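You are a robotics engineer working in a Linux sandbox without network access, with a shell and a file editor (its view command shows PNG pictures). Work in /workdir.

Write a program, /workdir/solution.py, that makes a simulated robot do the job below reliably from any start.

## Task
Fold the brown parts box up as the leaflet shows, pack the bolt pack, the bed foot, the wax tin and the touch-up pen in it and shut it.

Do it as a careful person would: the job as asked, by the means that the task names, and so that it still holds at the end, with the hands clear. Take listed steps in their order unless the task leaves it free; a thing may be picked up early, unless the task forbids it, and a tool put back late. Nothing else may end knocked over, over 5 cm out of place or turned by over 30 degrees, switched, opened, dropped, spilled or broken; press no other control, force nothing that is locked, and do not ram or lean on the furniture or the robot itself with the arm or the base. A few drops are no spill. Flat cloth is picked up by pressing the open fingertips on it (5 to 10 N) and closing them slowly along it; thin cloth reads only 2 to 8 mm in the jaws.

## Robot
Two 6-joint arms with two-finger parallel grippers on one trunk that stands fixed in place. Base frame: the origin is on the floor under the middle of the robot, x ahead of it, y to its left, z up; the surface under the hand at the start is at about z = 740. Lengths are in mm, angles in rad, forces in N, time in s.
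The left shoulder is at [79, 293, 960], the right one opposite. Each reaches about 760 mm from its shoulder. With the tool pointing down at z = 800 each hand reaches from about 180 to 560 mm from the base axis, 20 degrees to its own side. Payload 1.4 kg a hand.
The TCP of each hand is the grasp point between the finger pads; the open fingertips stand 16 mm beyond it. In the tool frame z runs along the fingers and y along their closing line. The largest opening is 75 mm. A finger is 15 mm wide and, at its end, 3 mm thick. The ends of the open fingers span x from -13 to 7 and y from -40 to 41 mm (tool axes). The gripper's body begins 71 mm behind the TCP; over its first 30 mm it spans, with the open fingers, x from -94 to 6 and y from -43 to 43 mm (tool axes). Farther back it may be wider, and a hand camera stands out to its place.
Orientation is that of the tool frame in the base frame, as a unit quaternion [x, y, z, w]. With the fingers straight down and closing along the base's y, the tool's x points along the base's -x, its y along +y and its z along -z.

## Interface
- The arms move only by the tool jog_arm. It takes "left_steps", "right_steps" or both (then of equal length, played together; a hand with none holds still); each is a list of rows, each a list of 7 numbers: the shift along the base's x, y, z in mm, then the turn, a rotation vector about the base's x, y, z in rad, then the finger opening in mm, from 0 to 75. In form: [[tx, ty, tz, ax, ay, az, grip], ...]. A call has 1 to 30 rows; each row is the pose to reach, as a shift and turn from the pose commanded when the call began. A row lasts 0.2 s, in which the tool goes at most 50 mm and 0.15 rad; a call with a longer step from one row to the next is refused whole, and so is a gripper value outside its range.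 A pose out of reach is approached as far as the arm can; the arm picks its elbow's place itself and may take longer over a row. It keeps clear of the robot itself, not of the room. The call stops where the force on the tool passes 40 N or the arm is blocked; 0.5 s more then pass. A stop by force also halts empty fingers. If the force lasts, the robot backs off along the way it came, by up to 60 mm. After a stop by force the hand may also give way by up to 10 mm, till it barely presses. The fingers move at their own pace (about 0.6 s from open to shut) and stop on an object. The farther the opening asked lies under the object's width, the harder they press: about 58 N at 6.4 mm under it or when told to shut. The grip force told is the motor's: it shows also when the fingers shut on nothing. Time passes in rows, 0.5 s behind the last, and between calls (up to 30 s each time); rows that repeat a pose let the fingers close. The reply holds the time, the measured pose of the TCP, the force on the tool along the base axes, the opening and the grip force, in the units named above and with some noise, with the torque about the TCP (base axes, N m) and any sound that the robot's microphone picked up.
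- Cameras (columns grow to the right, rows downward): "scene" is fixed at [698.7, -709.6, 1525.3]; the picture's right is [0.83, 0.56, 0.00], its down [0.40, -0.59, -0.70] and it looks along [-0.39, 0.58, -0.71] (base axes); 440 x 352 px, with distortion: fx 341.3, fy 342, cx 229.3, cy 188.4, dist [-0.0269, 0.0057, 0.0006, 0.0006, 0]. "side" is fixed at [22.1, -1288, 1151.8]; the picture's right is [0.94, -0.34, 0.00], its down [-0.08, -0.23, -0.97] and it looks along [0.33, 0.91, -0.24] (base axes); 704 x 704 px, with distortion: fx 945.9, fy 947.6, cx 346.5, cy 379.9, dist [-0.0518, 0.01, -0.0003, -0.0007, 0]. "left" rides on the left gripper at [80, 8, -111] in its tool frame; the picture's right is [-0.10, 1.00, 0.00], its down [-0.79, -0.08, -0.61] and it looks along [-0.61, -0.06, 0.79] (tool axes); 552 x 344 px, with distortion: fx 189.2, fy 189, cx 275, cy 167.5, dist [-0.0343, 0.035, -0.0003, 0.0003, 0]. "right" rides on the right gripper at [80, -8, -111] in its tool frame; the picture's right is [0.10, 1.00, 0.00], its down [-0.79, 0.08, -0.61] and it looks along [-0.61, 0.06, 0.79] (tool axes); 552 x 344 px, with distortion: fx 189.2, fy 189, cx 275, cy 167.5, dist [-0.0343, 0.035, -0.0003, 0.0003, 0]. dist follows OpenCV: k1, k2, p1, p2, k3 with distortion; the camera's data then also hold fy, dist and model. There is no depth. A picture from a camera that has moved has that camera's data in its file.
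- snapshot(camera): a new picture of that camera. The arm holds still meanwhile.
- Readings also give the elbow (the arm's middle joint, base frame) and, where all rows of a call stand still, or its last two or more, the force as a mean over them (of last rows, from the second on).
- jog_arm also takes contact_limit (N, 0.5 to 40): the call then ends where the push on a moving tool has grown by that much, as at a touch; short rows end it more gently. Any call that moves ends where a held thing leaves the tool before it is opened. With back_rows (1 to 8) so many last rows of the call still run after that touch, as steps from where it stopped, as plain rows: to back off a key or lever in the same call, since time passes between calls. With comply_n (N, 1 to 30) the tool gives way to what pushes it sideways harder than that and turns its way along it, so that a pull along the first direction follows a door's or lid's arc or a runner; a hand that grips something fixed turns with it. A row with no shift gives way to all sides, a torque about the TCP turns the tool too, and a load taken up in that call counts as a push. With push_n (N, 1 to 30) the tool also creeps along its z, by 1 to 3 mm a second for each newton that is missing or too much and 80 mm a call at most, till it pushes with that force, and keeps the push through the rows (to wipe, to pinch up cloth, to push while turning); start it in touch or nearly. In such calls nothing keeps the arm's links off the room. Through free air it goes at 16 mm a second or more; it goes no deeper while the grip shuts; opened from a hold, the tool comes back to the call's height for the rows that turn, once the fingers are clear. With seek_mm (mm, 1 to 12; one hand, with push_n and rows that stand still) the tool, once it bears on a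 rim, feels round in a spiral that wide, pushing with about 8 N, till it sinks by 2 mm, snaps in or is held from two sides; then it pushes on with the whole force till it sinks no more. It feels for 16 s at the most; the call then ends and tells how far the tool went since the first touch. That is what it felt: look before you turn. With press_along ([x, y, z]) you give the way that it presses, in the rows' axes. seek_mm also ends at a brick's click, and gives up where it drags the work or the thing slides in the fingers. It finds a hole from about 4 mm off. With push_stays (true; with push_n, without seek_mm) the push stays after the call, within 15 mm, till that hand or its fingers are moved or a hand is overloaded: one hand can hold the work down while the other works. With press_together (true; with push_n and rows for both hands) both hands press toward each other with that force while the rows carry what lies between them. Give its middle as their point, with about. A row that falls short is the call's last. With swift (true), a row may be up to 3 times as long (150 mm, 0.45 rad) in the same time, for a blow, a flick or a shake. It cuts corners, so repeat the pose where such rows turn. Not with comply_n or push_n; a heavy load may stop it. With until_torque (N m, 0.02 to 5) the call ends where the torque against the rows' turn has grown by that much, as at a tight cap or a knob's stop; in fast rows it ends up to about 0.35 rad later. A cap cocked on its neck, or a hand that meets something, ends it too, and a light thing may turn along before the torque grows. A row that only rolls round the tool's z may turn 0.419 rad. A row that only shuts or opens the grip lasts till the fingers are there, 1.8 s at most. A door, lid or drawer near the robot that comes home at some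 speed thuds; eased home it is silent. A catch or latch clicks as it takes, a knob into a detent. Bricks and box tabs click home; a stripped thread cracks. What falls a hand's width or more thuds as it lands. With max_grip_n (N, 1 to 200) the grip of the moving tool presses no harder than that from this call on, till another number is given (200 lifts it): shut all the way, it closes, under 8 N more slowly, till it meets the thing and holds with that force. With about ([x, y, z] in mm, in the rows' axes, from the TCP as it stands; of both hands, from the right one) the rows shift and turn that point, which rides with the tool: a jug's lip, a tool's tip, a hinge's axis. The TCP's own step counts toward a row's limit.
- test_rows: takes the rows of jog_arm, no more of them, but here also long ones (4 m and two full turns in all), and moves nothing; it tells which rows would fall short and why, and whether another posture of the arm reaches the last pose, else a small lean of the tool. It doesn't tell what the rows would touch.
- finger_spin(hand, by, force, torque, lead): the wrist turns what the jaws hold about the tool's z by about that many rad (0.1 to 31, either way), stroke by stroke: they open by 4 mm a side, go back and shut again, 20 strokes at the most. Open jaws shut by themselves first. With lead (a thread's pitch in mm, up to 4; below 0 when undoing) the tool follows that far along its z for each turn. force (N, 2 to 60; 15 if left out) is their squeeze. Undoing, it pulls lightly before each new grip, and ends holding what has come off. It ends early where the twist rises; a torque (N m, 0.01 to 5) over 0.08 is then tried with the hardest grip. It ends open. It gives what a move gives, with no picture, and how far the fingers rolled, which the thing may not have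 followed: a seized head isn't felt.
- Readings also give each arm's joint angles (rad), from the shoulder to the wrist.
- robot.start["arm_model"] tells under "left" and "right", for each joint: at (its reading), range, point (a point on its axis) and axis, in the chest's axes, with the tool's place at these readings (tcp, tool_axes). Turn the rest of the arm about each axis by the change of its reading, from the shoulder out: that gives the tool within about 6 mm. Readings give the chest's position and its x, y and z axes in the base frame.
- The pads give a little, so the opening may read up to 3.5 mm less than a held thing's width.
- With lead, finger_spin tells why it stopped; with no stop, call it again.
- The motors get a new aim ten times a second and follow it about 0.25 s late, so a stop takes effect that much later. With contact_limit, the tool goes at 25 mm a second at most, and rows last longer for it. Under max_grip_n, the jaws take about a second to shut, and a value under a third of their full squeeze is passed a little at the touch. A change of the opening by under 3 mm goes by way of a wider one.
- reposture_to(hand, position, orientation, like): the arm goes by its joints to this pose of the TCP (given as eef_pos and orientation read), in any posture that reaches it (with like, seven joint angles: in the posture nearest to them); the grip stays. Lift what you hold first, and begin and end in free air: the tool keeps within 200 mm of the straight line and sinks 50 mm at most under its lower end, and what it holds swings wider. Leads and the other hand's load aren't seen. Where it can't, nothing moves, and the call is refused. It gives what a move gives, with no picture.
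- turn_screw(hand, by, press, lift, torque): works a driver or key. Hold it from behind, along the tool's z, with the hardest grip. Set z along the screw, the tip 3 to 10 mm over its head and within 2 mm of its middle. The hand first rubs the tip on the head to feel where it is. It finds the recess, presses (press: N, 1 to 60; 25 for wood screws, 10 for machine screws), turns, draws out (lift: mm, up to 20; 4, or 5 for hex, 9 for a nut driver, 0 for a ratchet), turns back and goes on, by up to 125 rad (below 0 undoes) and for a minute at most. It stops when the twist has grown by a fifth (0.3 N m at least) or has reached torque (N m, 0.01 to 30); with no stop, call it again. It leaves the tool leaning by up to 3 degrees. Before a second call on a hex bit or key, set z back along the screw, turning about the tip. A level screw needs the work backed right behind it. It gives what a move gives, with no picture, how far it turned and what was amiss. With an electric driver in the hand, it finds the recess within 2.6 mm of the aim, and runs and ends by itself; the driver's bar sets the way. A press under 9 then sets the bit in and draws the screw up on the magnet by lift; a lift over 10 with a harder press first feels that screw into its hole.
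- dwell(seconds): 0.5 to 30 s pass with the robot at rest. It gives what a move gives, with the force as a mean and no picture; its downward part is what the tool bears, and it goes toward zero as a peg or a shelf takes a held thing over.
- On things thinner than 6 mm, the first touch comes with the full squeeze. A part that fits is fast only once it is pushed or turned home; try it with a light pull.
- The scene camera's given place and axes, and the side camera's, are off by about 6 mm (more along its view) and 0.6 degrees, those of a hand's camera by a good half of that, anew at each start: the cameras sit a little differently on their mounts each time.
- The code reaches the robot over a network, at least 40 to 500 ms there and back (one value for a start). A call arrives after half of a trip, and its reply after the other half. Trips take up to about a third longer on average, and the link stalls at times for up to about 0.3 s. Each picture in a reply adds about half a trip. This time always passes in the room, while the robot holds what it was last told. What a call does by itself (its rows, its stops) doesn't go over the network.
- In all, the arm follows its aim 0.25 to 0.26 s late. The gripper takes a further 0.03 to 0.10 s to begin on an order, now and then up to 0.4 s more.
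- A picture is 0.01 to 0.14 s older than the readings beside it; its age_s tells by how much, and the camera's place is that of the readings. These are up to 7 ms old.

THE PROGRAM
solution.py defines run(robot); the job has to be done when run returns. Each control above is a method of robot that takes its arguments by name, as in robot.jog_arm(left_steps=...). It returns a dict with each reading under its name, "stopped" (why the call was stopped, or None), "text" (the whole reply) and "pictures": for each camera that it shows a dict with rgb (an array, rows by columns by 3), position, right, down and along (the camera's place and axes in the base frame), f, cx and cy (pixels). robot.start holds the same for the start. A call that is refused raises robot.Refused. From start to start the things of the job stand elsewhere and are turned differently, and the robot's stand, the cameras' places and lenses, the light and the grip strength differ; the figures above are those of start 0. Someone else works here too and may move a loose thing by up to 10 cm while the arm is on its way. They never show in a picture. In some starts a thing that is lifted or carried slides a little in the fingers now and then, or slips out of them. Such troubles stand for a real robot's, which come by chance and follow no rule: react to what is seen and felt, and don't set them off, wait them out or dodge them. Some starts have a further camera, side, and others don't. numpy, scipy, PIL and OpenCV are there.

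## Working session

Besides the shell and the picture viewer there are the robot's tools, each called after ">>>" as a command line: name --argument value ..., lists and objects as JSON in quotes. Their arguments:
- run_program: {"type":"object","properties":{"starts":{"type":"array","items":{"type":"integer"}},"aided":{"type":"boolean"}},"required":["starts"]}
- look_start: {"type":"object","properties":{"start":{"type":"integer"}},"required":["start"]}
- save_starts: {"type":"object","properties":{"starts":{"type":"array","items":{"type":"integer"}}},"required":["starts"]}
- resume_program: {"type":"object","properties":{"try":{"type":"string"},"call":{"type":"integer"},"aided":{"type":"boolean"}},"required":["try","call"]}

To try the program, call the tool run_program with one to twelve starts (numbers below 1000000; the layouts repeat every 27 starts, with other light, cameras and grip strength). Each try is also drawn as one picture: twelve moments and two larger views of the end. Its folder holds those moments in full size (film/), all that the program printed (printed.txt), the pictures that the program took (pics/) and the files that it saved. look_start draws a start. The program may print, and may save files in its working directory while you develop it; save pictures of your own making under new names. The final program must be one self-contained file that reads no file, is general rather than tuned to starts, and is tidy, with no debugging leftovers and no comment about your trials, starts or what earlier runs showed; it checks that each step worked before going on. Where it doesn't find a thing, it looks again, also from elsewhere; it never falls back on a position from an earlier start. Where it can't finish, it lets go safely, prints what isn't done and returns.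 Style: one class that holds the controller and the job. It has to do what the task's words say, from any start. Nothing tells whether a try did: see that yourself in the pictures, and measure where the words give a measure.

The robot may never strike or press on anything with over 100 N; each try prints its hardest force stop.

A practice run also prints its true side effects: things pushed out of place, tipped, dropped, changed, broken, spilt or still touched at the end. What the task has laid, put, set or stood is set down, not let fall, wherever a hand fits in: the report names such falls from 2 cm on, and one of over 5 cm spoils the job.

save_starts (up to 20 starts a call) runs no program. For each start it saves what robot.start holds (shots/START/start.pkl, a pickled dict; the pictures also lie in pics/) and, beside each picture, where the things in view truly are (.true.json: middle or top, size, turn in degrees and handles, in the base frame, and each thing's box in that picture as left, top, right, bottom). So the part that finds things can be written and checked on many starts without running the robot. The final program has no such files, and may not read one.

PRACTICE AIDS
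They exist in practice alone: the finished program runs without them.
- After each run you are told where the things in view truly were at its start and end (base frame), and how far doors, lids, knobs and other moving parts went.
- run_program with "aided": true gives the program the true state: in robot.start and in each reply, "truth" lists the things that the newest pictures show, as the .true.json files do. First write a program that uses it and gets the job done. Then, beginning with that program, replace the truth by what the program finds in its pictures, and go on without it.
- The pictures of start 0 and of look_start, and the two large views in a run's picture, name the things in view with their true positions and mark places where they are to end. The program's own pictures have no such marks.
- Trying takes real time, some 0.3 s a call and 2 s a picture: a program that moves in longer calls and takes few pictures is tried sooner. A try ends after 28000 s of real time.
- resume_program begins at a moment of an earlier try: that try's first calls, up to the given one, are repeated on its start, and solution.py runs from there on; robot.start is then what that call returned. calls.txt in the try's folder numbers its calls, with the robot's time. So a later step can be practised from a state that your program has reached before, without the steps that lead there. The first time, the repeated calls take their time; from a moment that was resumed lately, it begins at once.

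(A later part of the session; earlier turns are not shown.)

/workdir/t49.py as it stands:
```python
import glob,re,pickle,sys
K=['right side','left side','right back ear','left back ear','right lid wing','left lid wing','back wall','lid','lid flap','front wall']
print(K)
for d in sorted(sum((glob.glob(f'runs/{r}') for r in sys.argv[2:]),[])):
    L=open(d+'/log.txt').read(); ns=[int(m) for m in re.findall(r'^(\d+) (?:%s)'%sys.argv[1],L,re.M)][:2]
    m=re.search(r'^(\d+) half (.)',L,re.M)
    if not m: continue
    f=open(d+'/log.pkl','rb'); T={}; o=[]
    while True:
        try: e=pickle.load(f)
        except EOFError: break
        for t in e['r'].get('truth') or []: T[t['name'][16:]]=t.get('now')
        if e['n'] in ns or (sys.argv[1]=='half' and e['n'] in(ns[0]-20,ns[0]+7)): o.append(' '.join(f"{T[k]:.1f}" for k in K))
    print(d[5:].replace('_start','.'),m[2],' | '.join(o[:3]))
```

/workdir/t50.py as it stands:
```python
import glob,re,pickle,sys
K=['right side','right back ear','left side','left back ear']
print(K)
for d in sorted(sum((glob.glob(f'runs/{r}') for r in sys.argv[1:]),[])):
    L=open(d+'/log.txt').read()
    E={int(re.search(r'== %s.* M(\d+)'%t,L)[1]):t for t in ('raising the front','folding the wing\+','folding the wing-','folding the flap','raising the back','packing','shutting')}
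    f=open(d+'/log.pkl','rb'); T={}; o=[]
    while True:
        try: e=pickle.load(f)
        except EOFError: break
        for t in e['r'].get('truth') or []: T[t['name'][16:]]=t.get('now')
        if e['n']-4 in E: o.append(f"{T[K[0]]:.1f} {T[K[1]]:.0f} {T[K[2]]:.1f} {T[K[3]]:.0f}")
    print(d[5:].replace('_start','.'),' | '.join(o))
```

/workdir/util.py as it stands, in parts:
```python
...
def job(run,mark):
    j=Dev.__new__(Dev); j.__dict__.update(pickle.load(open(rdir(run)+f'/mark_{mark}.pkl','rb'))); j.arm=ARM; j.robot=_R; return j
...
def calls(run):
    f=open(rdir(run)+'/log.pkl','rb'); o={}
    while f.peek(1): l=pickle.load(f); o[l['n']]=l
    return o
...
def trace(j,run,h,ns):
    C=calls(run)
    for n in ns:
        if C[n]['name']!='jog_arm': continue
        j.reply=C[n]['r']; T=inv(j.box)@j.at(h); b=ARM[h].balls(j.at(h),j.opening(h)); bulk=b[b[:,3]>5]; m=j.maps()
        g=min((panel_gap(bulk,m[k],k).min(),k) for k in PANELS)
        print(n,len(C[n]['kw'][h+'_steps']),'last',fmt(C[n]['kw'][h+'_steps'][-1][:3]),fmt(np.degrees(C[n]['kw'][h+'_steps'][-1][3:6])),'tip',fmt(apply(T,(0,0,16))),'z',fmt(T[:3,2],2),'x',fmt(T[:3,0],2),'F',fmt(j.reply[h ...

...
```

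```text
truly, at the start (base frame, mm): brown parts box middle [506.0, -40.0, 741.0], turned 11.0 degrees; bolt pack middle [646.0, -363.0, 751.0], turned -176.0 degrees; brown parts box inside top [506.0, -38.0, 743.0], turned 11.0 degrees; bed foot middle [547.0, -297.0, 751.0], turned -75.0 degrees; wax tin middle [628.0, 372.0, 750.0], turned -31.0 degrees; touch-up pen middle [401.0, 402.0, 749.0], turned 121.0 degrees; brown parts box left lid wing middle [357.0, 179.0, 741.0], turned to 0.0 degrees (shut 90.0, open 0.0); brown parts box lid middle [462.0, 195.0, 741.0], turned to 0.0 degrees (shut 90.0, open 0.0); brown parts box left back ear middle [369.0, 58.0, 741.0], turned to 0.0 degrees (shut 90.0, open 0.0); brown parts box lid flap middle [442.0, 306.0, 741.0], turned to 0.0 degrees (shut 90.0, open 0.0); brown parts box back wall middle [484.0, 80.0, 741.0], turned to -0.0 degrees (shut 90.0, open 0.0); brown parts box right lid wing middle [567.0, 218.0, 741.0], turned to 0.0 degrees (shut 90.0, open 0.0); brown parts box left side middle [391.0, -62.0, 741.0], turned to 0.0 degrees (shut 90.0, open 0.0); brown parts box right back ear middle [599.0, 101.0, 741.0], turned to 0.0 degrees (shut 90.0, open 0.0); brown parts box right side middle [622.0, -19.0, 741.0], turned to 0.0 degrees (shut 90.0, open 0.0); brown parts box left front ear middle [414.0, -182.0, 741.0], turned to -0.0 degrees (shut 90.0, open 0.0)
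truly, at the end (base frame, mm): brown parts box middle [391.0, -21.0, 741.0], turned 2.0 degrees; brown parts box wall top middle [395.0, -115.0, 793.0], turned to 79.2 degrees (shut 90.0, open 0.0); brown parts box front wall middle [396.0, -118.0, 767.0], turned to 89.6 degrees (shut 90.0, open 0.0); brown parts box inner wall middle [395.0, -111.0, 769.0], turned to 99.9 degrees (shut 90.0, open 0.0); brown parts box back wall middle [387.0, 75.0, 767.0], turned to 90.5 degrees (shut 90.0, open 0.0); brown parts box lid middle [391.0, -17.0, 789.0], turned to 91.6 degrees (shut 90.0, open 0.0); brown parts box left lid wing middle [304.0, -23.0, 769.0], turned to 88.8 degrees (shut 90.0, open 0.0); brown parts box left side middle [300.0, -25.0, 767.0], turned to 89.5 degrees (shut 90.0, open 0.0); brown parts box right side middle [483.0, -17.0, 767.0], turned to 89.5 degrees (shut 90.0, open 0.0)
truly, parts that move: brown parts box left lid wing turns from 90 (shut) to 0 (open) degrees: 0 at the start, 0 to 148.8 on the way, 88.8 at the end; brown parts box lid turns from 90 (shut) to 0 (open) degrees: 0 at the start, -1.8 to 91.6 on the way, 91.6 at the end; brown parts box left back ear turns from 90 (shut) to 0 (open) degrees: 0 at the start, -24.6 to 149.9 on the way, 90 at the end; brown parts box lid flap turns from 90 (shut) to 0 (open) degrees: 0 at the start, 0 to 144.3 on the way, 88.7 at the end; brown parts box back wall turns from 90 (shut) to 0 (open) degrees: -0 at the start, -2.9 to 90.5 on the way, 90.5 at the end; brown parts box right lid wing turns from 90 (shut) to 0 (open) degrees: 0 at the start, 0 to 147.2 on the way, 87.5 at the end; brown parts box left side turns from 90 (shut) to 0 (open) degrees: 0 at the start, -0.1 to 146.4 on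 the way, 89.5 at the end; brown parts box right back ear turns from 90 (shut) to 0 (open) degrees: 0 at the start, -43.4 to 152.8 on the way, 90.1 at the end
Trouble in sliding the box: a hand met something.
Trouble in locking the inner wall: the inner wall did not go down.
Trouble in packing the touch-up pen: the touch-up pen has moved.

start 268: the program ran to its end; ended at 1806 s after 967 calls; force stops 0; side effects: none; picture: runs/088_start268/film.png
truly, at the start (base frame, mm): brown parts box middle [538.0, -177.0, 741.0], turned 15.0 degrees; bolt pack middle [634.0, -533.0, 751.0], turned 111.0 degrees; brown parts box inside top [537.0, -175.0, 743.0], turned 15.0 degrees; bed foot middle [366.0, -356.0, 751.0], turned -28.0 degrees; wax tin middle [551.0, 286.0, 750.0], turned 28.0 degrees; touch-up pen middle [531.0, 354.0, 749.0], turned 91.0 degrees; brown parts box left side middle [425.0, -208.0, 741.0], turned to 0.0 degrees (shut 90.0, open 0.0); brown parts box left front ear middle [458.0, -326.0, 741.0], turned to -0.0 degrees (shut 90.0, open 0.0); brown parts box left back ear middle [393.0, -90.0, 741.0], turned to 0.0 degrees (shut 90.0, open 0.0); brown parts box lid flap middle [444.0, 162.0, 741.0], turned to 0.0 degrees (shut 90.0, open 0.0); brown parts box front wall middle [570.0, -294.0, 741.0], turned to -0.0 degrees (shut 90.0, open 0.0); brown parts box back wall middle [505.0, -59.0, 741.0], turned to -0.0 degrees (shut 90.0, open 0.0); brown parts box left lid wing middle [370.0, 29.0, 741.0], turned to 0.0 degrees (shut 90.0, open 0.0); brown parts box wall top middle [578.0, -322.0, 741.0], turned to -0.0 degrees (shut 90.0, open 0.0); brown parts box inner wall middle [586.0, -350.0, 741.0], turned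 to 0.0 degrees (shut 90.0, open 0.0); brown parts box lid middle [474.0, 54.0, 741.0], turned to 0.0 degrees (shut 90.0, open 0.0)
truly, at the end (base frame, mm): brown parts box middle [392.0, -25.0, 741.0], turned 4.0 degrees; brown parts box wall top middle [398.0, -118.0, 793.0], turned to 79.8 degrees (shut 90.0, open 0.0); brown parts box front wall middle [398.0, -121.0, 767.0], turned to 89.5 degrees (shut 90.0, open 0.0); brown parts box inner wall middle [398.0, -114.0, 769.0], turned to 99.3 degrees (shut 90.0, open 0.0); brown parts box back wall middle [386.0, 72.0, 767.0], turned to 90.5 degrees (shut 90.0, open 0.0); brown parts box left back ear middle [323.0, 64.0, 767.0], turned to 90.0 degrees (shut 90.0, open 0.0); brown parts box lid middle [392.0, -20.0, 789.0], turned to 91.6 degrees (shut 90.0, open 0.0); brown parts box left lid wing middle [305.0, -28.0, 769.0], turned to 88.0 degrees (shut 90.0, open 0.0); brown parts box left side middle [301.0, -31.0, 767.0], turned to 89.5 degrees (shut 90.0, open 0.0); brown parts box right side middle [484.0, -19.0, 767.0], turned to 89.5 degrees (shut 90.0, open 0.0)
truly, parts that move: brown parts box left side turns from 90 (shut) to 0 (open) degrees: 0 at the start, -0.1 to 146.7 on the way, 89.5 at the end; brown parts box left front ear turns from 90 (shut) to 0 (open) degrees: -0 at the start, -27.8 to 137.5 on the way, 89.6 at the end; brown parts box left back ear turns from 90 (shut) to 0 (open) degrees: 0 at the start, -25.6 to 150.2 on the way, 90 at the end; brown parts box lid flap turns from 90 (shut) to 0 (open) degrees: 0 at the start, 0 to 143.5 on the way, 88.7 at the end; brown parts box front wall turns from 90 (shut) to 0 (open) degrees: -0 at the start, -4.5 to 90.5 on the way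, 89.5 at the end; brown parts box back wall turns from 90 (shut) to 0 (open) degrees: -0 at the start, -2.9 to 90.5 on the way, 90.5 at the end; brown parts box left lid wing turns from 90 (shut) to 0 (open) degrees: 0 at the start, 0 to 142.6 on the way, 88 at the end; brown parts box wall top turns from 90 (shut) to 0 (open) degrees: -0 at the start, -0 to 97.5 on the way, 79.8 at the end
Trouble in folding the wing+: the left hand cannot reach far enough.

start 269: the program ran to its end; ended at 1736 s after 968 calls; force stops 0; side effects: none; picture: runs/088_start269/film.png
truly, at the start (base frame, mm): brown parts box middle [379.0, 116.0, 741.0], turned 162.0 degrees; bolt pack middle [659.0, -207.0, 751.0], turned 8.0 degrees; brown parts box inside top [379.0, 114.0, 743.0], turned 162.0 degrees; bed foot middle [482.0, -290.0, 751.0], turned -94.0 degrees; wax tin middle [345.0, 539.0, 750.0], turned 41.0 degrees; touch-up pen middle [382.0, 400.0, 749.0], turned 122.0 degrees; brown parts box right front ear middle [306.0, 269.0, 741.0], turned to -0.0 degrees (shut 90.0, open 0.0); brown parts box right side middle [268.0, 152.0, 741.0], turned to 0.0 degrees (shut 90.0, open 0.0); brown parts box front wall middle [417.0, 232.0, 741.0], turned to -0.0 degrees (shut 90.0, open 0.0); brown parts box wall top middle [426.0, 260.0, 741.0], turned to -0.0 degrees (shut 90.0, open 0.0); brown parts box inner wall middle [434.0, 287.0, 741.0], turned to 0.0 degrees (shut 90.0, open 0.0); brown parts box lid flap middle [271.0, -219.0, 741.0], turned to 0.0 degrees (shut 90.0, open 0.0); brown parts box right back ear middle [231.0, 36.0, 741.0], turned to 0.0 degrees (shut 90.0, open 0.0); brown parts box left front ear middle [528.0,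 197.0, 741.0], turned to -0.0 degrees (shut 90.0, open 0.0); brown parts box left side middle [491.0, 80.0, 741.0], turned to 0.0 degrees (shut 90.0, open 0.0); brown parts box back wall middle [342.0, 0.0, 741.0], turned to -0.0 degrees (shut 90.0, open 0.0)
truly, at the end (base frame, mm): brown parts box wall top middle [401.0, 115.0, 793.0], turned to 79.5 degrees (shut 90.0, open 0.0); brown parts box front wall middle [401.0, 118.0, 767.0], turned to 89.5 degrees (shut 90.0, open 0.0); brown parts box inner wall middle [401.0, 111.0, 769.0], turned to 99.5 degrees (shut 90.0, open 0.0); brown parts box back wall middle [394.0, -75.0, 767.0], turned to 90.5 degrees (shut 90.0, open 0.0); brown parts box lid middle [397.0, 17.0, 789.0], turned to 91.6 degrees (shut 90.0, open 0.0); brown parts box right lid wing middle [310.0, 23.0, 769.0], turned to 88.0 degrees (shut 90.0, open 0.0); brown parts box right side middle [306.0, 25.0, 767.0], turned to 89.5 degrees (shut 90.0, open 0.0); brown parts box left lid wing middle [485.0, 17.0, 769.0], turned to 88.0 degrees (shut 90.0, open 0.0); brown parts box left side middle [489.0, 18.0, 767.0], turned to 89.5 degrees (shut 90.0, open 0.0); leaflet middle [662.0, 163.0, 873.0], turned -83.0 degrees
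truly, parts that move: brown parts box right front ear turns from 90 (shut) to 0 (open) degrees: -0 at the start, -24.8 to 137.2 on the way, 89.6 at the end; brown parts box right side turns from 90 (shut) to 0 (open) degrees: 0 at the start, -0.1 to 145.9 on the way, 89.5 at the end; brown parts box front wall turns from 90 (shut) to 0 (open) degrees: -0 at the start, -2.4 to 90.5 on the way, 89.5 at the end; brown parts box wall top turns from 90 (shut) to 0 (open) degrees: -0 at the start, -0 to 97.9 on the way, 79.5 at the end; brown parts box inner wall turns from 90 (shut) to 0 (open) degrees: 0 at the start, 0 to 111.7 on the way, 99.5 at the end; brown parts box lid flap turns from 90 (shut) to 0 (open) degrees: 0 at the start, 0 to 143.2 on the way, 88.7 at the end; brown parts box right back ear turns from 90 (shut) to 0 (open) degrees: 0 at the start, -23.2 to 149.6 on the way, 90 at the end; brown parts box left front ear turns from 90 (shut) to 0 (open) degrees: -0 at the start, -40.2 to 138.3 on the way, 89.6 at the end
Trouble in lifting the front ear+: no hand can reach the front ear+.
Trouble in folding the side+: the right hand cannot reach far enough.

start 270: the program ran to its end; ended at 1672 s after 839 calls; force stops 0; side effects: none; picture: runs/088_start270/film.png
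truly, at the start (base frame, mm): brown parts box middle [466.0, -21.0, 741.0], turned 3.0 degrees; bolt pack middle [540.0, -431.0, 751.0], turned -109.0 degrees; brown parts box inside top [466.0, -19.0, 743.0], turned 3.0 degrees; bed foot middle [419.0, -475.0, 751.0], turned 164.0 degrees; wax tin middle [484.0, 426.0, 750.0], turned 46.0 degrees; touch-up pen middle [347.0, 391.0, 749.0], turned 100.0 degrees; brown parts box left back ear middle [344.0, 96.0, 741.0], turned to 0.0 degrees (shut 90.0, open 0.0); brown parts box left lid wing middle [348.0, 217.0, 741.0], turned to 0.0 degrees (shut 90.0, open 0.0); brown parts box left side middle [349.0, -26.0, 741.0], turned to 0.0 degrees (shut 90.0, open 0.0); brown parts box back wall middle [461.0, 102.0, 741.0], turned to -0.0 degrees (shut 90.0, open 0.0); brown parts box lid middle [456.0, 219.0, 741.0], turned to 0.0 degrees (shut 90.0, open 0.0); brown parts box lid flap middle [451.0, 331.0, 741.0], turned to 0.0 degrees (shut 90.0, open 0.0); brown parts box left front ear middle [354.0, -148.0, 741.0], turned to -0.0 degrees (shut 90.0, open 0.0); brown parts box right back ear middle [578.0, 106.0, 741.0], turned to 0.0 degrees (shut 90.0, open 0.0); brown parts box right lid wing middle [562.0, 227.0, 741.0], turned to 0.0 degrees (shut 90.0, open 0.0); brown parts box right side middle [583.0, -15.0, 741.0], turned to 0.0 degrees (shut 90.0, open 0.0)
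truly, at the end (base frame, mm): brown parts box inside top [392.0, -19.0, 743.0], turned 3.0 degrees; brown parts box wall top middle [396.0, -114.0, 793.0], turned to 80.1 degrees (shut 90.0, open 0.0); brown parts box front wall middle [397.0, -117.0, 767.0], turned to 89.5 degrees (shut 90.0, open 0.0); brown parts box inner wall middle [396.0, -110.0, 769.0], turned to 99.0 degrees (shut 90.0, open 0.0); brown parts box lid flap middle [396.0, -107.0, 765.0], turned to 88.7 degrees (shut 90.0, open 0.0); brown parts box back wall middle [387.0, 76.0, 767.0], turned to 90.5 degrees (shut 90.0, open 0.0); brown parts box lid middle [392.0, -16.0, 789.0], turned to 91.6 degrees (shut 90.0, open 0.0); brown parts box left lid wing middle [304.0, -23.0, 769.0], turned to 88.0 degrees (shut 90.0, open 0.0); brown parts box left side middle [300.0, -25.0, 767.0], turned to 89.5 degrees (shut 90.0, open 0.0); brown parts box right lid wing middle [479.0, -14.0, 769.0], turned to 88.0 degrees (shut 90.0, open 0.0); brown parts box right side middle [483.0, -16.0, 767.0], turned to 89.5 degrees (shut 90.0, open 0.0); leaflet middle [706.0, 88.0, 873.0], turned -87.0 degrees
truly, parts that move: brown parts box left back ear turns from 90 (shut) to 0 (open) degrees: 0 at the start, -24.8 to 150 on the way, 90 at the end; brown parts box left lid wing turns from 90 (shut) to 0 (open) degrees: 0 at the start, 0 to 143.8 on the way, 88 at the end; brown parts box left side turns from 90 (shut) to 0 (open) degrees: 0 at the start, -0.1 to 146.4 on the way, 89.5 at the end; brown parts box back wall turns from 90 (shut) to 0 (open) degrees: -0 at the start, -3 to 90.5 on the way, 90.5 at the end; brown parts box lid turns from 90 (shut) to 0 (open) degrees: 0 at the start, -5.3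 to 91.6 on the way, 91.6 at the end; brown parts box lid flap turns from 90 (shut) to 0 (open) degrees: 0 at the start, 0 to 144.3 on the way, 88.7 at the end; brown parts box left front ear turns from 90 (shut) to 0 (open) degrees: -0 at the start, -26.2 to 137.7 on the way, 89.6 at the end; brown parts box right back ear turns from 90 (shut) to 0 (open) degrees: 0 at the start, -43.5 to 152.7 on the way, 90.4 at the end

start 275: the program ran to its end; ended at 1588 s after 977 calls; force stops 0; side effects: none; picture: runs/088_start275/film.png
truly, at the start (base frame, mm): brown parts box middle [477.0, -34.0, 741.0], turned 13.0 degrees; bolt pack middle [362.0, -337.0, 751.0], turned -41.0 degrees; brown parts box inside top [477.0, -32.0, 743.0], turned 13.0 degrees; bed foot middle [517.0, -426.0, 751.0], turned -96.0 degrees; wax tin middle [611.0, 311.0, 750.0], turned -150.0 degrees; touch-up pen middle [507.0, 395.0, 749.0], turned 85.0 degrees; brown parts box left front ear middle [392.0, -180.0, 741.0], turned to -0.0 degrees (shut 90.0, open 0.0); brown parts box left side middle [363.0, -61.0, 741.0], turned to 0.0 degrees (shut 90.0, open 0.0); brown parts box front wall middle [505.0, -153.0, 741.0], turned to -0.0 degrees (shut 90.0, open 0.0); brown parts box wall top middle [512.0, -181.0, 741.0], turned to -0.0 degrees (shut 90.0, open 0.0); brown parts box inner wall middle [519.0, -209.0, 741.0], turned to 0.0 degrees (shut 90.0, open 0.0); brown parts box lid flap middle [396.0, 308.0, 741.0], turned to 0.0 degrees (shut 90.0, open 0.0); brown parts box left back ear middle [335.0, 58.0, 741.0], turned to 0.0 degrees (shut 90.0, open 0.0); brown parts box right front ear middle [619.0, -126.0, 741.0], turned to -0.0 degrees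 (shut 90.0, open 0.0); brown parts box back wall middle [449.0, 85.0, 741.0], turned to -0.0 degrees (shut 90.0, open 0.0); brown parts box right side middle [591.0, -7.0, 741.0], turned to 0.0 degrees (shut 90.0, open 0.0)
truly, at the end (base frame, mm): brown parts box middle [398.0, -17.0, 741.0], turned 0.0 degrees; brown parts box wall top middle [398.0, -110.0, 793.0], turned to 79.8 degrees (shut 90.0, open 0.0); brown parts box lid flap middle [398.0, -102.0, 777.0], turned to 88.5 degrees (shut 90.0, open 0.0); brown parts box front wall middle [398.0, -114.0, 767.0], turned to 89.5 degrees (shut 90.0, open 0.0); brown parts box back wall middle [398.0, 81.0, 767.0], turned to 87.4 degrees (shut 90.0, open 0.0); brown parts box lid middle [398.0, -10.0, 795.0], turned to 90.8 degrees (shut 90.0, open 0.0); brown parts box left lid wing middle [310.0, -13.0, 775.0], turned to 88.1 degrees (shut 90.0, open 0.0); brown parts box left side middle [306.0, -17.0, 767.0], turned to 89.5 degrees (shut 90.0, open 0.0); brown parts box right lid wing middle [486.0, -14.0, 775.0], turned to 88.0 degrees (shut 90.0, open 0.0); brown parts box right side middle [490.0, -17.0, 767.0], turned to 89.5 degrees (shut 90.0, open 0.0)
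truly, parts that move: brown parts box left front ear turns from 90 (shut) to 0 (open) degrees: -0 at the start, -26.3 to 137.3 on the way, 89.6 at the end; brown parts box left side turns from 90 (shut) to 0 (open) degrees: 0 at the start, -0.1 to 146.5 on the way, 89.5 at the end; brown parts box front wall turns from 90 (shut) to 0 (open) degrees: -0 at the start, -3.4 to 90.5 on the way, 89.5 at the end; brown parts box wall top turns from 90 (shut) to 0 (open) degrees: -0 at the start, -0 to 100.8 on the way, 79.8 at the end; brown parts box inner wall turns from 90 (shut) to 0 (open) degrees: 0 at the start, 0 to 110.8 on the way, 99.3 at the end; brown parts box lid flap turns from 90 (shut) to 0 (open) degrees: 0 at the start, 0 to 143.2 on the way, 88.5 at the end; brown parts box left back ear turns from 90 (shut) to 0 (open) degrees: 0 at the start, -24.9 to 149.8 on the way, 89.4 at the end; brown parts box right front ear turns from 90 (shut) to 0 (open) degrees: -0 at the start, -43.3 to 137.9 on the way, 89.6 at the end
Trouble in packing the touch-up pen: the touch-up pen has moved.

start 287: the program ran to its end; ended at 1708 s after 954 calls; force stops 0; side effects: none; picture: runs/088_start287/film.png
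truly, at the start (base frame, mm): brown parts box middle [319.0, -80.0, 741.0], turned 0.0 degrees; bolt pack middle [261.0, -455.0, 751.0], turned -179.0 degrees; brown parts box inside top [319.0, -79.0, 743.0], turned 0.0 degrees; bed foot middle [555.0, -230.0, 751.0], turned -174.0 degrees; wax tin middle [555.0, 91.0, 750.0], turned -40.0 degrees; touch-up pen middle [295.0, 347.0, 749.0], turned 89.0 degrees; brown parts box front wall middle [320.0, -203.0, 741.0], turned to -0.0 degrees (shut 90.0, open 0.0); brown parts box wall top middle [320.0, -232.0, 741.0], turned to -0.0 degrees (shut 90.0, open 0.0); brown parts box left front ear middle [203.0, -203.0, 741.0], turned to -0.0 degrees (shut 90.0, open 0.0); brown parts box inner wall middle [320.0, -260.0, 741.0], turned to 0.0 degrees (shut 90.0, open 0.0); brown parts box left side middle [202.0, -81.0, 741.0], turned to 0.0 degrees (shut 90.0, open 0.0); brown parts box lid flap middle [317.0, 271.0, 741.0], turned to 0.0 degrees (shut 90.0, open 0.0); brown parts box right front ear middle [437.0, -202.0, 741.0], turned to -0.0 degrees (shut 90.0, open 0.0); brown parts box right side middle [436.0, -80.0, 741.0], turned to 0.0 degrees (shut 90.0, open 0.0); brown parts box back wall middle [318.0, 42.0, 741.0], turned to -0.0 degrees (shut 90.0, open 0.0); brown parts box left back ear middle [201.0, 41.0, 741.0], turned to 0.0 degrees (shut 90.0, open 0.0)
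truly, at the end (base frame, mm): brown parts box middle [391.0, -26.0, 741.0], turned 4.0 degrees; brown parts box wall top middle [397.0, -119.0, 793.0], turned to 79.1 degrees (shut 90.0, open 0.0); brown parts box front wall middle [397.0, -122.0, 767.0], turned to 89.6 degrees (shut 90.0, open 0.0); brown parts box inner wall middle [397.0, -115.0, 769.0], turned to 100.0 degrees (shut 90.0, open 0.0); brown parts box back wall middle [385.0, 71.0, 767.0], turned to 90.5 degrees (shut 90.0, open 0.0); brown parts box lid middle [391.0, -21.0, 789.0], turned to 91.6 degrees (shut 90.0, open 0.0); brown parts box left lid wing middle [304.0, -29.0, 769.0], turned to 88.0 degrees (shut 90.0, open 0.0); brown parts box left side middle [300.0, -31.0, 767.0], turned to 89.5 degrees (shut 90.0, open 0.0); brown parts box right lid wing middle [479.0, -18.0, 769.0], turned to 88.1 degrees (shut 90.0, open 0.0); brown parts box right side middle [483.0, -20.0, 767.0], turned to 89.5 degrees (shut 90.0, open 0.0); leaflet middle [741.0, -152.0, 873.0], turned -91.0 degrees
truly, parts that move: brown parts box front wall turns from 90 (shut) to 0 (open) degrees: -0 at the start, -2.5 to 90.5 on the way, 89.6 at the end; brown parts box wall top turns from 90 (shut) to 0 (open) degrees: -0 at the start, -0 to 97.5 on the way, 79.1 at the end; brown parts box left front ear turns from 90 (shut) to 0 (open) degrees: -0 at the start, -26.9 to 137.1 on the way, 89.6 at the end; brown parts box inner wall turns from 90 (shut) to 0 (open) degrees: 0 at the start, 0 to 111 on the way, 100 at the end; brown parts box left side turns from 90 (shut) to 0 (open) degrees: 0 at the start, -0.1 to 146.7 on the way, 89.5 at the end; brown parts box lid flap turns from 90 (shut) to 0 (open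) degrees: 0 at the start, 0 to 147.4 on the way, 88.7 at the end; brown parts box right front ear turns from 90 (shut) to 0 (open) degrees: -0 at the start, -43.5 to 137.8 on the way, 89.6 at the end; brown parts box right side turns from 90 (shut) to 0 (open) degrees: 0 at the start, -0.2 to 151.5 on the way, 89.5 at the end
Trouble in packing the bed foot: an item slipped from the fingers.
```

```bash
cd /workdir; sed -i "s/('raising the front','folding the wing\\\\+','folding the wing-','folding the flap','raising the back','packing','shutting')/('spreading','folding the wing-','raising the back','shutting')/" t50.py; python3 t50.py '088_*' | tail -12; python3 t49.py half '088_*' | cut -d'|' -f2,3;  grep -A40 "== shutting" runs/088_start262/log.txt | cut -c1-200 | head -14; grep -h "tuck " runs/088*/log.txt | cut -c1-130 | sed 's/ g [0-9./]* / /'
```

```text
088.236 91.0 90 88.8 88 | 88.7 90 88.7 88 | 88.7 89 88.7 88 | 88.9 90 88.9 89
088.256 90.9 91 89.5 89 | 88.7 91 88.7 89 | 88.8 91 88.7 88 | 88.9 91 88.8 90
088.262 90.0 90 89.4 89 | 88.7 90 88.7 89 | 88.7 90 88.7 89 | 88.8 90 88.8 90
088.264 90.7 91 89.3 89 | 88.8 90 88.8 89 | 88.8 90 88.7 88 | 88.8 90 88.8 90
088.265 88.8 91 88.8 89 | 88.7 91 88.7 89 | 88.7 90 88.7 88 | 88.8 90 88.8 89
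088.266 90.7 89 88.9 89 | 88.8 89 88.8 89 | 88.8 88 88.8 89 | 88.9 89 88.8 90
088.267 90.1 91 88.8 89 | 89.1 90 88.7 88 | 88.9 90 88.7 88 | 88.9 90 88.8 90
088.268 90.5 90 88.8 89 | 88.7 89 88.7 89 | 88.7 89 88.7 89 | 88.8 90 88.8 90
088.269 89.1 88 90.2 92 | 88.7 88 88.7 91 | 88.7 88 88.7 91 | 88.8 89 88.8 91
088.270 91.0 91 88.8 89 | 88.7 91 88.7 89 | 88.7 90 88.7 88 | 88.8 90 88.8 90
088.275 90.6 89 90.1 89 | 88.7 89 88.7 89 | 88.7 88 88.7 89 | 88.8 89 88.8 90
088.287 90.9 91 89.6 89 | 88.7 91 88.7 89 | 88.7 91 88.7 88 | 88.8 91 88.8 89
['right side', 'left side', 'right back ear', 'left back ear', 'right lid wing', 'left lid wing', 'back wall', 'lid', 'lid flap', 'front wall']
 88.9 88.9 90.1 89.3 87.3 88.5 90.5 34.1 88.2 89.6 | 88.9 88.9 90.1 90.1 87.3 88.5 90.5 54.3 88.2 89.5
 88.9 88.8 90.7 89.5 87.5 87.4 90.5 33.3 86.2 89.6 | 88.9 88.8 90.7 90.1 87.5 87.4 90.5 52.5 86.2 89.5
 88.8 88.8 90.2 89.6 87.7 88.3 90.5 35.1 84.8 89.9 | 88.8 88.8 90.2 90.1 87.6 88.3 90.5 53.4 84.8 89.6
 88.8 88.8 90.4 90.1 87.4 86.9 90.5 33.2 84.7 89.9 | 88.8 88.8 90.4 90.1 87.4 86.9 90.5 52.7 84.7 89.5
 88.9 88.8 89.4 89.7 87.8 87.7 90.5 34.7 85.6 89.8 | 88.9 88.8 90.0 90.0 87.8 87.7 90.5 53.0 85.6 89.5
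 88.9 88.8 90.2 90.1 87.5 88.8 90.5 35.9 85.7 90.2 | 88.9 88.8 90.1 90.1 87.5 88.8 90.5 54.1 85.7 89.5
 88.8 88.8 90.0 90.1 87.5 84.9 90.5 33.5 85.3 89.7 | 88.8 88.8 90.0 90.0 87.5 86.6 90.5 53.1 85.3 89.5
 88.8 88.8 90.1 91.0 88.0 86.6 90.5 36.2 85.1 89.8 | 88.8 88.8 90.1 91.0 88.0 86.7 90.5 54.7 85.1 89.5
 88.8 88.8 90.4 89.6 87.5 85.7 90.5 34.5 85.7 89.9 | 88.8 88.8 90.4 90.1 87.5 86.6 90.5 52.3 85.6 89.5
 88.8 88.8 89.1 90.1 87.7 88.2 90.5 36.1 85.1 89.6 | 88.8 88.8 90.0 90.0 87.7 88.2 90.5 54.7 85.1 89.5
 88.8 88.8 90.7 89.4 88.1 85.1 90.5 33.3 87.6 89.9 | 88.8 88.8 90.7 90.1 88.1 86.6 90.5 52.6 87.6 89.5
== shutting the lid #0 M786 t=1483 real=2413 cpu=157
stance left 11 z 0.2,-0.9,-0.4 cam -0.7,-0.4,0.5
con r 0.90 0,2,2
  !! 806 ['stopped in row 2 (left hand): the force on the tool passed its limit at 43 N (the readings are from after the stop); the commanded']
shutting the lid: a hand met something
812 obs 0.89 box 409,-68,3 mv 16,-54,1 err 4,-8,1,-1 top=88(80) inner=92(99) back=76(73) lid=-25(-23)
== shutting the lid #1 M808 t=1539 real=2484 cpu=168
stance left 15 z 0.1,-0.9,-0.5 cam -1.0,-0.2,0.1
shutting the lid: the left hand found no clear way
822 obs 0.36 box 409,-68,3 mv 0,0,0 err 76,-55,0,23 top=88(80) inner=92(99) back=76(32) lid=-25
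830 obs 0.33 box 409,-68,3 mv 0,0,0 err 76,-55,0,23 top=88(80) inner=92(99) back=76(32) lid=-25(-31)
830 obs 0.93 box 483,-121,26 mv -2,4,-9 err 3,-2,-1,0 top=88(80) inner=92(99) back=31(32) lid=-31(-31)
830 obs 0.33 box 409,-68,3 mv 0,0,0 err 76,-55,0,23 top=88(80) inner=92(99) back=76(32) lid=-25(-31)
830 obs 0.93 box 483,-121,26 mv -2,4,-9 err 3,-2,-1,0 top=88(80) inner=92(99) back=31(32) lid=-31(-31)
855 tuck ready 68.0 lag -3.5 r tip 1,-112,90 | dB -1,0,0,0 inner=98 lid=70
857 tuck pushed 69.5 r tip -2,-82,90 | dB -1,0,0,0 back=89 flap=102 lid=73
863 tuck down 81.5 True r tip 0,-87,57 | dB -1,-2,0,0 back=87 flap=112 lid=87
954 tuck ready 68.5 lag -3.5 r tip 1,-112,88 | dB 5,2,-1,0 inner=98 lid=68
956 tuck pushed 70.0 r tip -1,-80,88 | dB 5,2,-1,0 flap=112
962 tuck down 81.5 True r tip -1,-79,59 | dB 5,2,-1,0 flap=129 lid=81
894 tuck ready 67.5 lag -2.5 r tip 0,-112,93 | dB 1,-3,0,0 lid=67
896 tuck pushed 70.0 r tip -3,-81,92 | dB 1,-3,0,0 flap=113 lid=70
902 tuck down 81.0 True r tip -2,-80,60 | dB 1,-1,-1,0 flap=128 lid=81
948 tuck ready 68.5 lag -3.5 r tip 0,-112,90 | dB -1,-2,0,0 lid=68 w+=87
950 tuck pushed 70.0 r tip -2,-82,89 | dB -1,-2,0,0 flap=106
956 tuck down 81.5 True r tip -2,-82,59 | dB 0,-2,0,0 flap=124 lid=81
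952 tuck ready 69.0 lag -3.5 r tip 0,-112,88 | dB -3,2,-1,0 lid=70
954 tuck pushed 69.0 r tip -2,-80,87 | dB -3,1,-1,1 flap=108
960 tuck down 80.0 True r tip -2,-83,59 | dB -3,0,-1,0 flap=124 lid=81
1003 tuck ready 68.0 lag -3.0 r tip -1,-112,88 | dB -1,-1,-1,0 lid=68
1005 tuck pushed 69.5 r tip -2,-80,88 | dB -1,-2,-1,0 flap=110
1011 tuck down 81.0 True r tip -2,-81,60 | dB -2,-2,-1,0 flap=126 lid=81
942 tuck ready 68.5 lag -4.0 r tip 0,-112,89 | dB 0,1,-1,0 lid=70 w+=88 w-=87
944 tuck pushed 70.0 r tip -2,-81,90 | dB 0,1,-1,0 flap=109 lid=71
950 tuck down 80.5 True r tip -1,-81,60 | dB -1,2,-1,0 flap=124 lid=82
943 tuck ready 68.0 lag -2.5 l tip 0,-112,91 | dB 6,-2,0,0 lid=70 w+=87
945 tuck pushed 69.5 l tip -1,-82,89 | dB 6,-2,0,-1 flap=110
951 tuck down 80.0 True l tip -1,-81,62 | dB 6,-3,0,0 flap=127 lid=82
814 tuck ready 69.0 lag -2.5 r tip 0,-112,87 | dB -1,-1,0,0 lid=69 w-=87
816 tuck pushed 70.5 r tip -1,-81,86 | dB -1,-1,0,0 flap=110 lid=71
822 tuck down 80.0 True r tip -2,-80,60 | dB -1,0,0,0 flap=128 lid=81
952 tuck ready 68.0 lag -3.5 r tip 0,-111,91 | dB 6,-1,-1,0 lid=68 w+=88
954 tuck pushed 70.0 r tip -2,-81,89 | dB 6,-1,-1,0 flap=110 lid=70
960 tuck down 82.0 True r tip 1,-84,57 | dB 7,-1,-1,1 flap=122 lid=82
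929 tuck ready 68.0 lag -3.0 r tip 0,-112,91 | dB 0,-2,0,0 lid=69 w-=87
931 tuck pushed 69.5 r tip -2,-82,90 | dB 0,-3,0,0 flap=110
937 tuck down 80.0 True r tip -1,-81,59 | dB 0,-2,0,0 flap=126 lid=81
```

```bash
cd /workdir; sed -n '/== raising the back/,/== shutting/p' runs/088_start262/log.txt | grep -v "^stance\|^con" | cut -c1-200; cat > e.py <<'E'
from util import *
j=job('88.262',786); print(j.angles['back'],j.angles['lid'],j.box[:3,3]); trace(j,'88.262','left',range(787,810))
C=calls('88.262')
for n in range(780,812):
    T={t['name'][16:]:t.get('now') for t in C[n]['r'].get('truth') or []}
    print(n,C[n]['name'],C[n]['kw'].get('camera',''),T.get('back wall'),T.get('lid'),end=' | ')
print(C[806]['r']['text'][:600])
E
python3 e.py
```

```text
== raising the back wall #0 M604 t=1190 real=1927 cpu=103
629 raised r tip -20,-91,26 g 8.5/58 | dB 4,-3,0,-1 back=90 inner=101 lid=14 w-=85
637 obs 0.90 box 391,-17,2 mv 1,16,1 err 3,1,0,0 top=88(79) inner=92(100) back=41(41) lid=2(-1)
== packing the bolt pack #0 M633 t=1252 real=2016 cpu=108
641 obs 0.90 box 391,-16,2 mv 0,2,0 err 3,-1,0,0 top=88(79) inner=92(100)
item bolt pack 539,-538 err -1,-3,1 z751
close bolt pack -1,-6,-1 err 0,3,0 z751
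packed bolt pack 51,-2,3 err 0,-1,1 z754
== packing the bed foot #0 M671 t=1334 real=2223 cpu=146
679 obs 0.86 box 392,-15,2 mv 1,0,0 err 2,-1,-1,-1 top=88(79) inner=92(100)
item bed foot 439,-480 err -1,-4,-4 z751
close bed foot -2,-1,9 err 1,-3,5 z751
packed bed foot -51,-33,3 err 6,-1,0 z754
== packing the wax tin #0 M708 t=1380 real=2286 cpu=148
716 obs 0.87 box 392,-14,2 mv 0,1,0 err 3,-2,-1,-1 top=88(79) inner=92(100)
item wax tin 538,378 err 7,-2,7 z750
close wax tin 2,1,0 err 5,-3,6 z750
packed wax tin -43,36,3 err 1,3,38 z753
== packing the touch-up pen #0 M745 t=1433 real=2349 cpu=152
753 obs 0.89 box 392,-13,2 mv 0,1,0 err 2,-3,0,0 top=88(79) inner=92(100)
item touch-up pen 623,237 err 6,-6,-2 z749
close touch-up pen 5,-7,2 err 1,1,0 z749
packed touch-up pen 7,1,3 err 1,3,1 z752
790 obs 0.93 box 393,-14,2 mv 1,-1,0 err 2,-2,0,-1 top=88(79) inner=92(100) back=37(38) lid=1(-1)
== shutting the lid #0 M786 t=1483 real=2413 cpu=157
37.00570472446125 0.6010359530249076 [393.11 -13.61 739.91]
791 1 last 0,0,0 0,0,0 tip -74,304,214 z 0.09,-0.37,-0.93 x -0.95,0.25,-0.19 F -1,0,-1 gap 78 flap
792 27 last 44,-45,-141 -56,38,45 tip -25,253,88 z 0.20,-0.94,-0.29 x -0.75,-0.34,0.57 F 0,0,2 gap 27 lid
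793 30 last 139,98,79 76,-57,-13 tip 117,357,146 z 0.66,-0.24,-0.71 x -0.73,0.00,-0.68 F 0,0,-1 gap 45 flap
794 18 last -183,-53,62 -2,34,-17 tip -74,305,213 z 0.08,-0.37,-0.92 x -0.95,0.25,-0.18 F -6,-1,-4 gap 77 flap
795 22 last 0,0,0 0,0,0 tip -74,306,213 z 0.08,-0.37,-0.92 x -0.95,0.25,-0.19 F -2,0,-1 gap 78 flap
797 2 last 0,0,0 0,0,0 tip -74,306,213 z 0.08,-0.37,-0.92 x -0.95,0.25,-0.19 F -2,0,0 gap 78 flap
798 4 last 0,0,0 0,0,0 tip -74,306,213 z 0.08,-0.37,-0.92 x -0.95,0.25,-0.19 F -1,1,-1 gap 78 flap
799 1 last 0,0,0 0,0,0 tip -74,306,213 z 0.08,-0.37,-0.92 x -0.95,0.25,-0.19 F -1,0,-2 gap 78 flap
800 1 last 0,0,0 0,0,0 tip -73,306,213 z 0.08,-0.37,-0.92 x -0.95,0.25,-0.19 F -1,0,-1 gap 78 flap
801 1 last 0,0,0 0,0,0 tip -73,306,213 z 0.09,-0.37,-0.92 x -0.95,0.25,-0.19 F 0,-1,-1 gap 78 flap
802 15 last 50,-69,-148 -56,38,45 tip -5,241,78 z 0.25,-0.92,-0.30 x -0.85,-0.36,0.39 F -2,7,2 gap -3 lid
803 10 last 3,-91,77 15,0,0 tip -4,158,140 z 0.28,-0.79,-0.55 x -0.85,-0.47,0.24 F -2,11,-2 gap -18 flap
804 4 last 0,-46,10 6,0,0 tip -5,126,150 z 0.30,-0.71,-0.64 x -0.84,-0.51,0.17 F -5,22,8 gap -1 flap
805 4 last 1,-41,-6 7,0,0 tip -3,99,156 z 0.30,-0.62,-0.73 x -0.85,-0.52,0.10 F -4,30,19 gap 29 flap
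806 3 last -5,-8,-29 9,3,2 tip -2,100,158 z 0.30,-0.59,-0.75 x -0.86,-0.51,0.05 F 2,2,4 gap 27 flap
807 2 last 0,0,0 0,0,0 tip -1,100,159 z 0.30,-0.59,-0.75 x -0.85,-0.52,0.07 F 1,2,3 gap 27 flap
808 6 last 0,0,0 0,0,0 tip 0,100,159 z 0.31,-0.59,-0.75 x -0.85,-0.52,0.07 F 1,0,2 gap 27 flap
780 jog_arm  37.7 -0.9 | 781 snapshot scene 37.7 -0.9 | 782 snapshot side 37.7 -0.9 | 783 snapshot left 37.7 -0.9 | 784 snapshot right 37.7 -0.9 | 785 jog_arm  37.7 -0.9 | 786 jog_arm  37.7 -0.9 | 787 snapshot scene 37.7 -0.9 | 788 snapshot side 37.7 -0.9 | 789 snapshot left 37.7 -0.9 | 790 snapshot right 37.7 -0.9 | 791 jog_arm  37.7 -0.9 | 792 jog_arm  37.7 -0.9 | 793 jog_arm  37.7 -0.9 | 794 jog_arm  37.7 -0.9 | 795 jog_arm  37.7 -0.9 | 796 snapshot right None -0.9 | 797 jog_arm  None -0.9 | 798 jog_arm  None -0.9 | 799 jog_arm  None -0.9 | 800 jog_arm  None -0.9 | 801 jog_arm  None -0.9 | 802 jog_arm  22.0 -7.8 | 803 jog_arm  90.6 -58.4 | 804 jog_arm  91.5 -51.6 | 805 jog_arm  91.5 -44.2 | 806 jog_arm  90.7 -40.6 | 807 jog_arm  81.9 -32.7 | 808 jog_arm  72.7 -22.7 | 809 snapshot scene 72.7 -22.7 | 810 snapshot side 72.7 -22.7 | 811 snapshot left 72.7 -22.7 | time_s: 1535.9
left_eef_pos: [384.4, 92.9, 910.7]
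left_orientation: [-0.256, 0.897, -0.348, 0.091]
left_wrist_force: [2.4, 2.0, 4.0]
left_wrist_torque: [0.31, 0.21, -0.11]
left_opening: 75.1
left_grip_force: 0.1
left_joint angles: [0.279, 0.147, 0.0, 2.189, 0.225, 1.091, 0.983]
left_elbow: [117.9, 283.2, 1219.0]
right_eef_pos: [357.2, -152.4, 781.1]
right_orientation: [-0.024, 0.977, -0.056, 0.205]
right_wrist_force: [-2.2, -4.8, 5.5]
right_wrist_torque: [1.32, -0.39, 0.34]
right_opening: 10.5
right_grip_force: 57.9
right_joint angles: [0.553, 0.396, 0.0, 2.227, 0.209, 1.871, 0.457]
right_elbo
```

```bash
cd /workdir; grep -n "self.approach(\|self.rest(" src/s[2345]*.py; sed -n '/def pinch/,/def held/p;/def hand_over/,/def bend/p' src/s2_fold.py; grep -c "spread" runs/088*/log.txt | tr '\n' ' '; grep -h " spread " runs/088*/log.txt | cut -c1-90
```

```text
src/s2_fold.py:107:        self.approach(h, withdrawn(pose(tilt, 75, first), 35 + depth), 75, [pose(top, span, 0, press)])
src/s2_fold.py:208:            self.rest(h, path[::5], only_if_needed=True, via=self.maps(boxes[0]))
src/s2_fold.py:225:            self.rest(o, [self.at(h), *sweep], only_if_needed=True)
src/s2_fold.py:243:            self.rest(other_hand(style[0]), sweep, only_if_needed=True)
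src/s2_fold.py:263:            self.rest(other_hand(h), [self.fingertip(h, place, lean, camera)], only_if_needed=True)
src/s2_fold.py:319:            self.rest(other_hand(h), [self.fingertip(h, apply(self.box, spots[h]))], only_if_needed=True)
src/s2_fold.py:400:        self.approach(h, withdrawn(pose(0, 75), 65), 75, [pose(top, back, PRESS)])
src/s2_fold.py:452:        self.approach(h, withdrawn(pose(front, top), 75), 30, [pose(22, 112, 1)])
src/s3_lid.py:10:            self.approach(h, withdrawn(T, 35), 0)
src/s3_lid.py:45:            self.approach(h, ways[h][0][0], 0)
src/s3_lid.py:58:        self.approach(h, withdrawn(grasp, 55), 44, then)
src/s3_lid.py:99:        self.rest(o, [first], only_if_needed=True)
src/s3_lid.py:150:        self.approach(h, withdrawn(stand(R, *first)[0], 25), 0)
src/s4_pack.py:70:        self.approach(h, above(self.items[name]), 75, [above(goal)])
src/s4_pack.py:117:        self.approach(h, self.hover(hold(*style)), 75)
    def pinch(self, name, style, roll):
        """Pinch a panel that stands up a little, which turns it into line with the fingers."""
        h = style[0]
        T, opening = self.around(name, style, roll)
        self.travel(h, withdrawn(T, 55), opening)
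        self.confirm(h)
        self.enter(h, T, 36)
        self.settle(h, T)
        poses, openings = zip(*(self.around(name, style, roll, shut) for shut in np.linspace(0, 1, 7)[1:]))
        self.move({h: poses}, {h: openings}, hold=2)
        self.dbg('pinched',h)
        if not 1 < self.opening(h) < 24:
            raise Failed(f"the fingers missed the {name}")
        self.angles[name] = roll + 90

    def held(self, name, style, roll, box=None):
    def hand_over(self, name, options):
        """Tip the box up with one hand, pinch a flat panel in the air with the other and lay the box down again."""
        handle = HANDLES.get(name, "front")
        style, roll, high, tilt, hold, lean = self.plan_hand_over(name, handle, options)
        self.pr('bend',name,style,roll,round(high),'tilt',tilt,hold,round(lean))
        h, o, before, landed = style[0], hold[0], self.angles[handle], LANDING.get(name, 10)
        boxes = [self.tipped(name, t) for t in np.linspace(0, tilt, 6)]
        path = [self.held(handle, hold, lean, box) for box in boxes]
        with self.supposing(boxes[-1]):
            self.rest(h, path[::5], only_if_needed=True, via=self.maps(boxes[0]))
        self.pinch(handle, hold, lean)
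        try:
            self.move({o: path})
            self.box = boxes[-1]
            self.glance(lift=12)
            self.pinch(name, style, roll)
        except Failed:
            self.draw_back(h)
            self.box = boxes[0]
            self.move({o: path[::-1]})
            raise
        self.fingers(o, 40)
        self.move({o: withdrawn(path[-1], 45)})
        self.angles[handle], slip = before, inv(boxes[-1]) @ self.box
        try:
            sweep = [self.held(name, style, r, boxes[0]) for r in (landed, high)]
            self.rest(o, [self.at(h), *sweep], only_if_needed=True)
        finally:
            boxes = [box @ blend(level(slip), slip, s) for box, s in zip(boxes, np.linspace(0, 1, 6))]
            self.box, self.angles[name] = boxes[0], landed + 90
            rolls = np.linspace(roll, landed, 6)
            self.move({h: [self.held(name, style, r, box) for r, box in zip(rolls, boxes[::-1])]})
        return style, landed, high

    def bend(self, name, goal=152):
runs/088_start236/log.txt:3 runs/088_start256/log.txt:3 runs/088_start262/log.txt:3 runs/088_start264/log.txt:3 runs/088_start265/log.txt:3 runs/088_start266/log.txt:3 runs/088_start267/log.txt:3 runs/088_start268/log.txt:3 runs/088_start269/log.txt:3 runs/088_start270/log.txt:3 runs/088_start275/log.txt:3 runs/088_start287/log.txt:3 461 spread l tip 88,-3,40 g 0.1/37 | dB 3,-1,-1,-2 be+=90 be-=88 front=90 fe+=90 fe-=90 in
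462 spread r tip -79,1,32 g 0.0/40 | dB 3,-1,-1,-2 
554 spread l tip 86,-2,38 g 0.0/40 | dB 7,1,-1,-2 be+=91 be-=89 front=90 fe+=90 fe-=90 inn
555 spread r tip -80,2,32 g 0.0/40 | dB 7,1,-1,-2 
477 spread l tip 85,-2,39 g 0.0/41 | dB 3,0,-1,-2 be+=90 be-=89 front=90 fe+=90 fe-=90 inn
478 spread r tip -77,2,33 g 0.1/44 | dB 3,0,-1,-2 
502 spread l tip 89,-2,40 g 0.0/44 | dB 1,-3,-1,-2 be+=91 be-=89 front=90 fe+=90 fe-=90 in
503 spread r tip -80,1,31 g 0.0/40 | dB 1,-3,-1,-2 
587 spread l tip 88,-1,41 g 0.0/46 | dB 1,-2,-1,-1 be+=91 be-=89 front=90 fe+=90 fe-=90 in
588 spread r tip -81,0,30 g 0.0/46 | dB 1,-2,-1,-1 
523 spread l tip 87,-2,40 g 0.0/40 | dB -1,0,-1,-3 be+=89 be-=89 front=90 fe+=90 fe-=90 in
524 spread r tip -79,1,31 g 0.0/42 | dB -1,0,-1,-3 
588 spread l tip 110,-2,47 g 0.0/41 | dB 23,-6,-1,2 be+=91 be-=89 front=90 fe+=90 fe-=90 i
589 spread r tip -101,-5,19 g 74.9/0 | dB 23,-6,-1,2 
540 spread l tip 85,-2,39 g 0.1/40 | dB 0,0,-1,-3 be+=90 be-=89 front=90 fe+=90 fe-=90 inn
541 spread r tip -77,1,32 g 0.1/40 | dB 0,0,-1,-3 
545 spread r tip 88,-2,40 g 0.3/46 | dB 6,-1,-1,3 be+=92 be-=88 front=90 fe+=90 fe-=90 inn
546 spread l tip -82,1,32 g 0.3/46 | dB 6,-1,-1,3 
437 spread l tip 86,-1,39 g 0.0/44 | dB 1,0,-1,-1 be+=91 be-=89 front=90 fe+=90 fe-=90 inn
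438 spread r tip -80,0,31 g 0.2/39 | dB 1,0,-1,-1 
513 spread l tip 85,-1,38 g 0.1/40 | dB 8,-1,-2,-2 be+=89 be-=89 front=90 fe+=90 fe-=90 in
514 spread r tip -80,2,32 g 0.1/43 | dB 8,-1,-2,-2 
512 spread l tip 87,-1,40 g 0.2/42 | dB 1,-2,-1,-2 be+=91 be-=89 front=90 fe+=90 fe-=90 in
513 spread r tip -79,0,31 g 0.1/42 | dB 1,-2,-1,-2 
```

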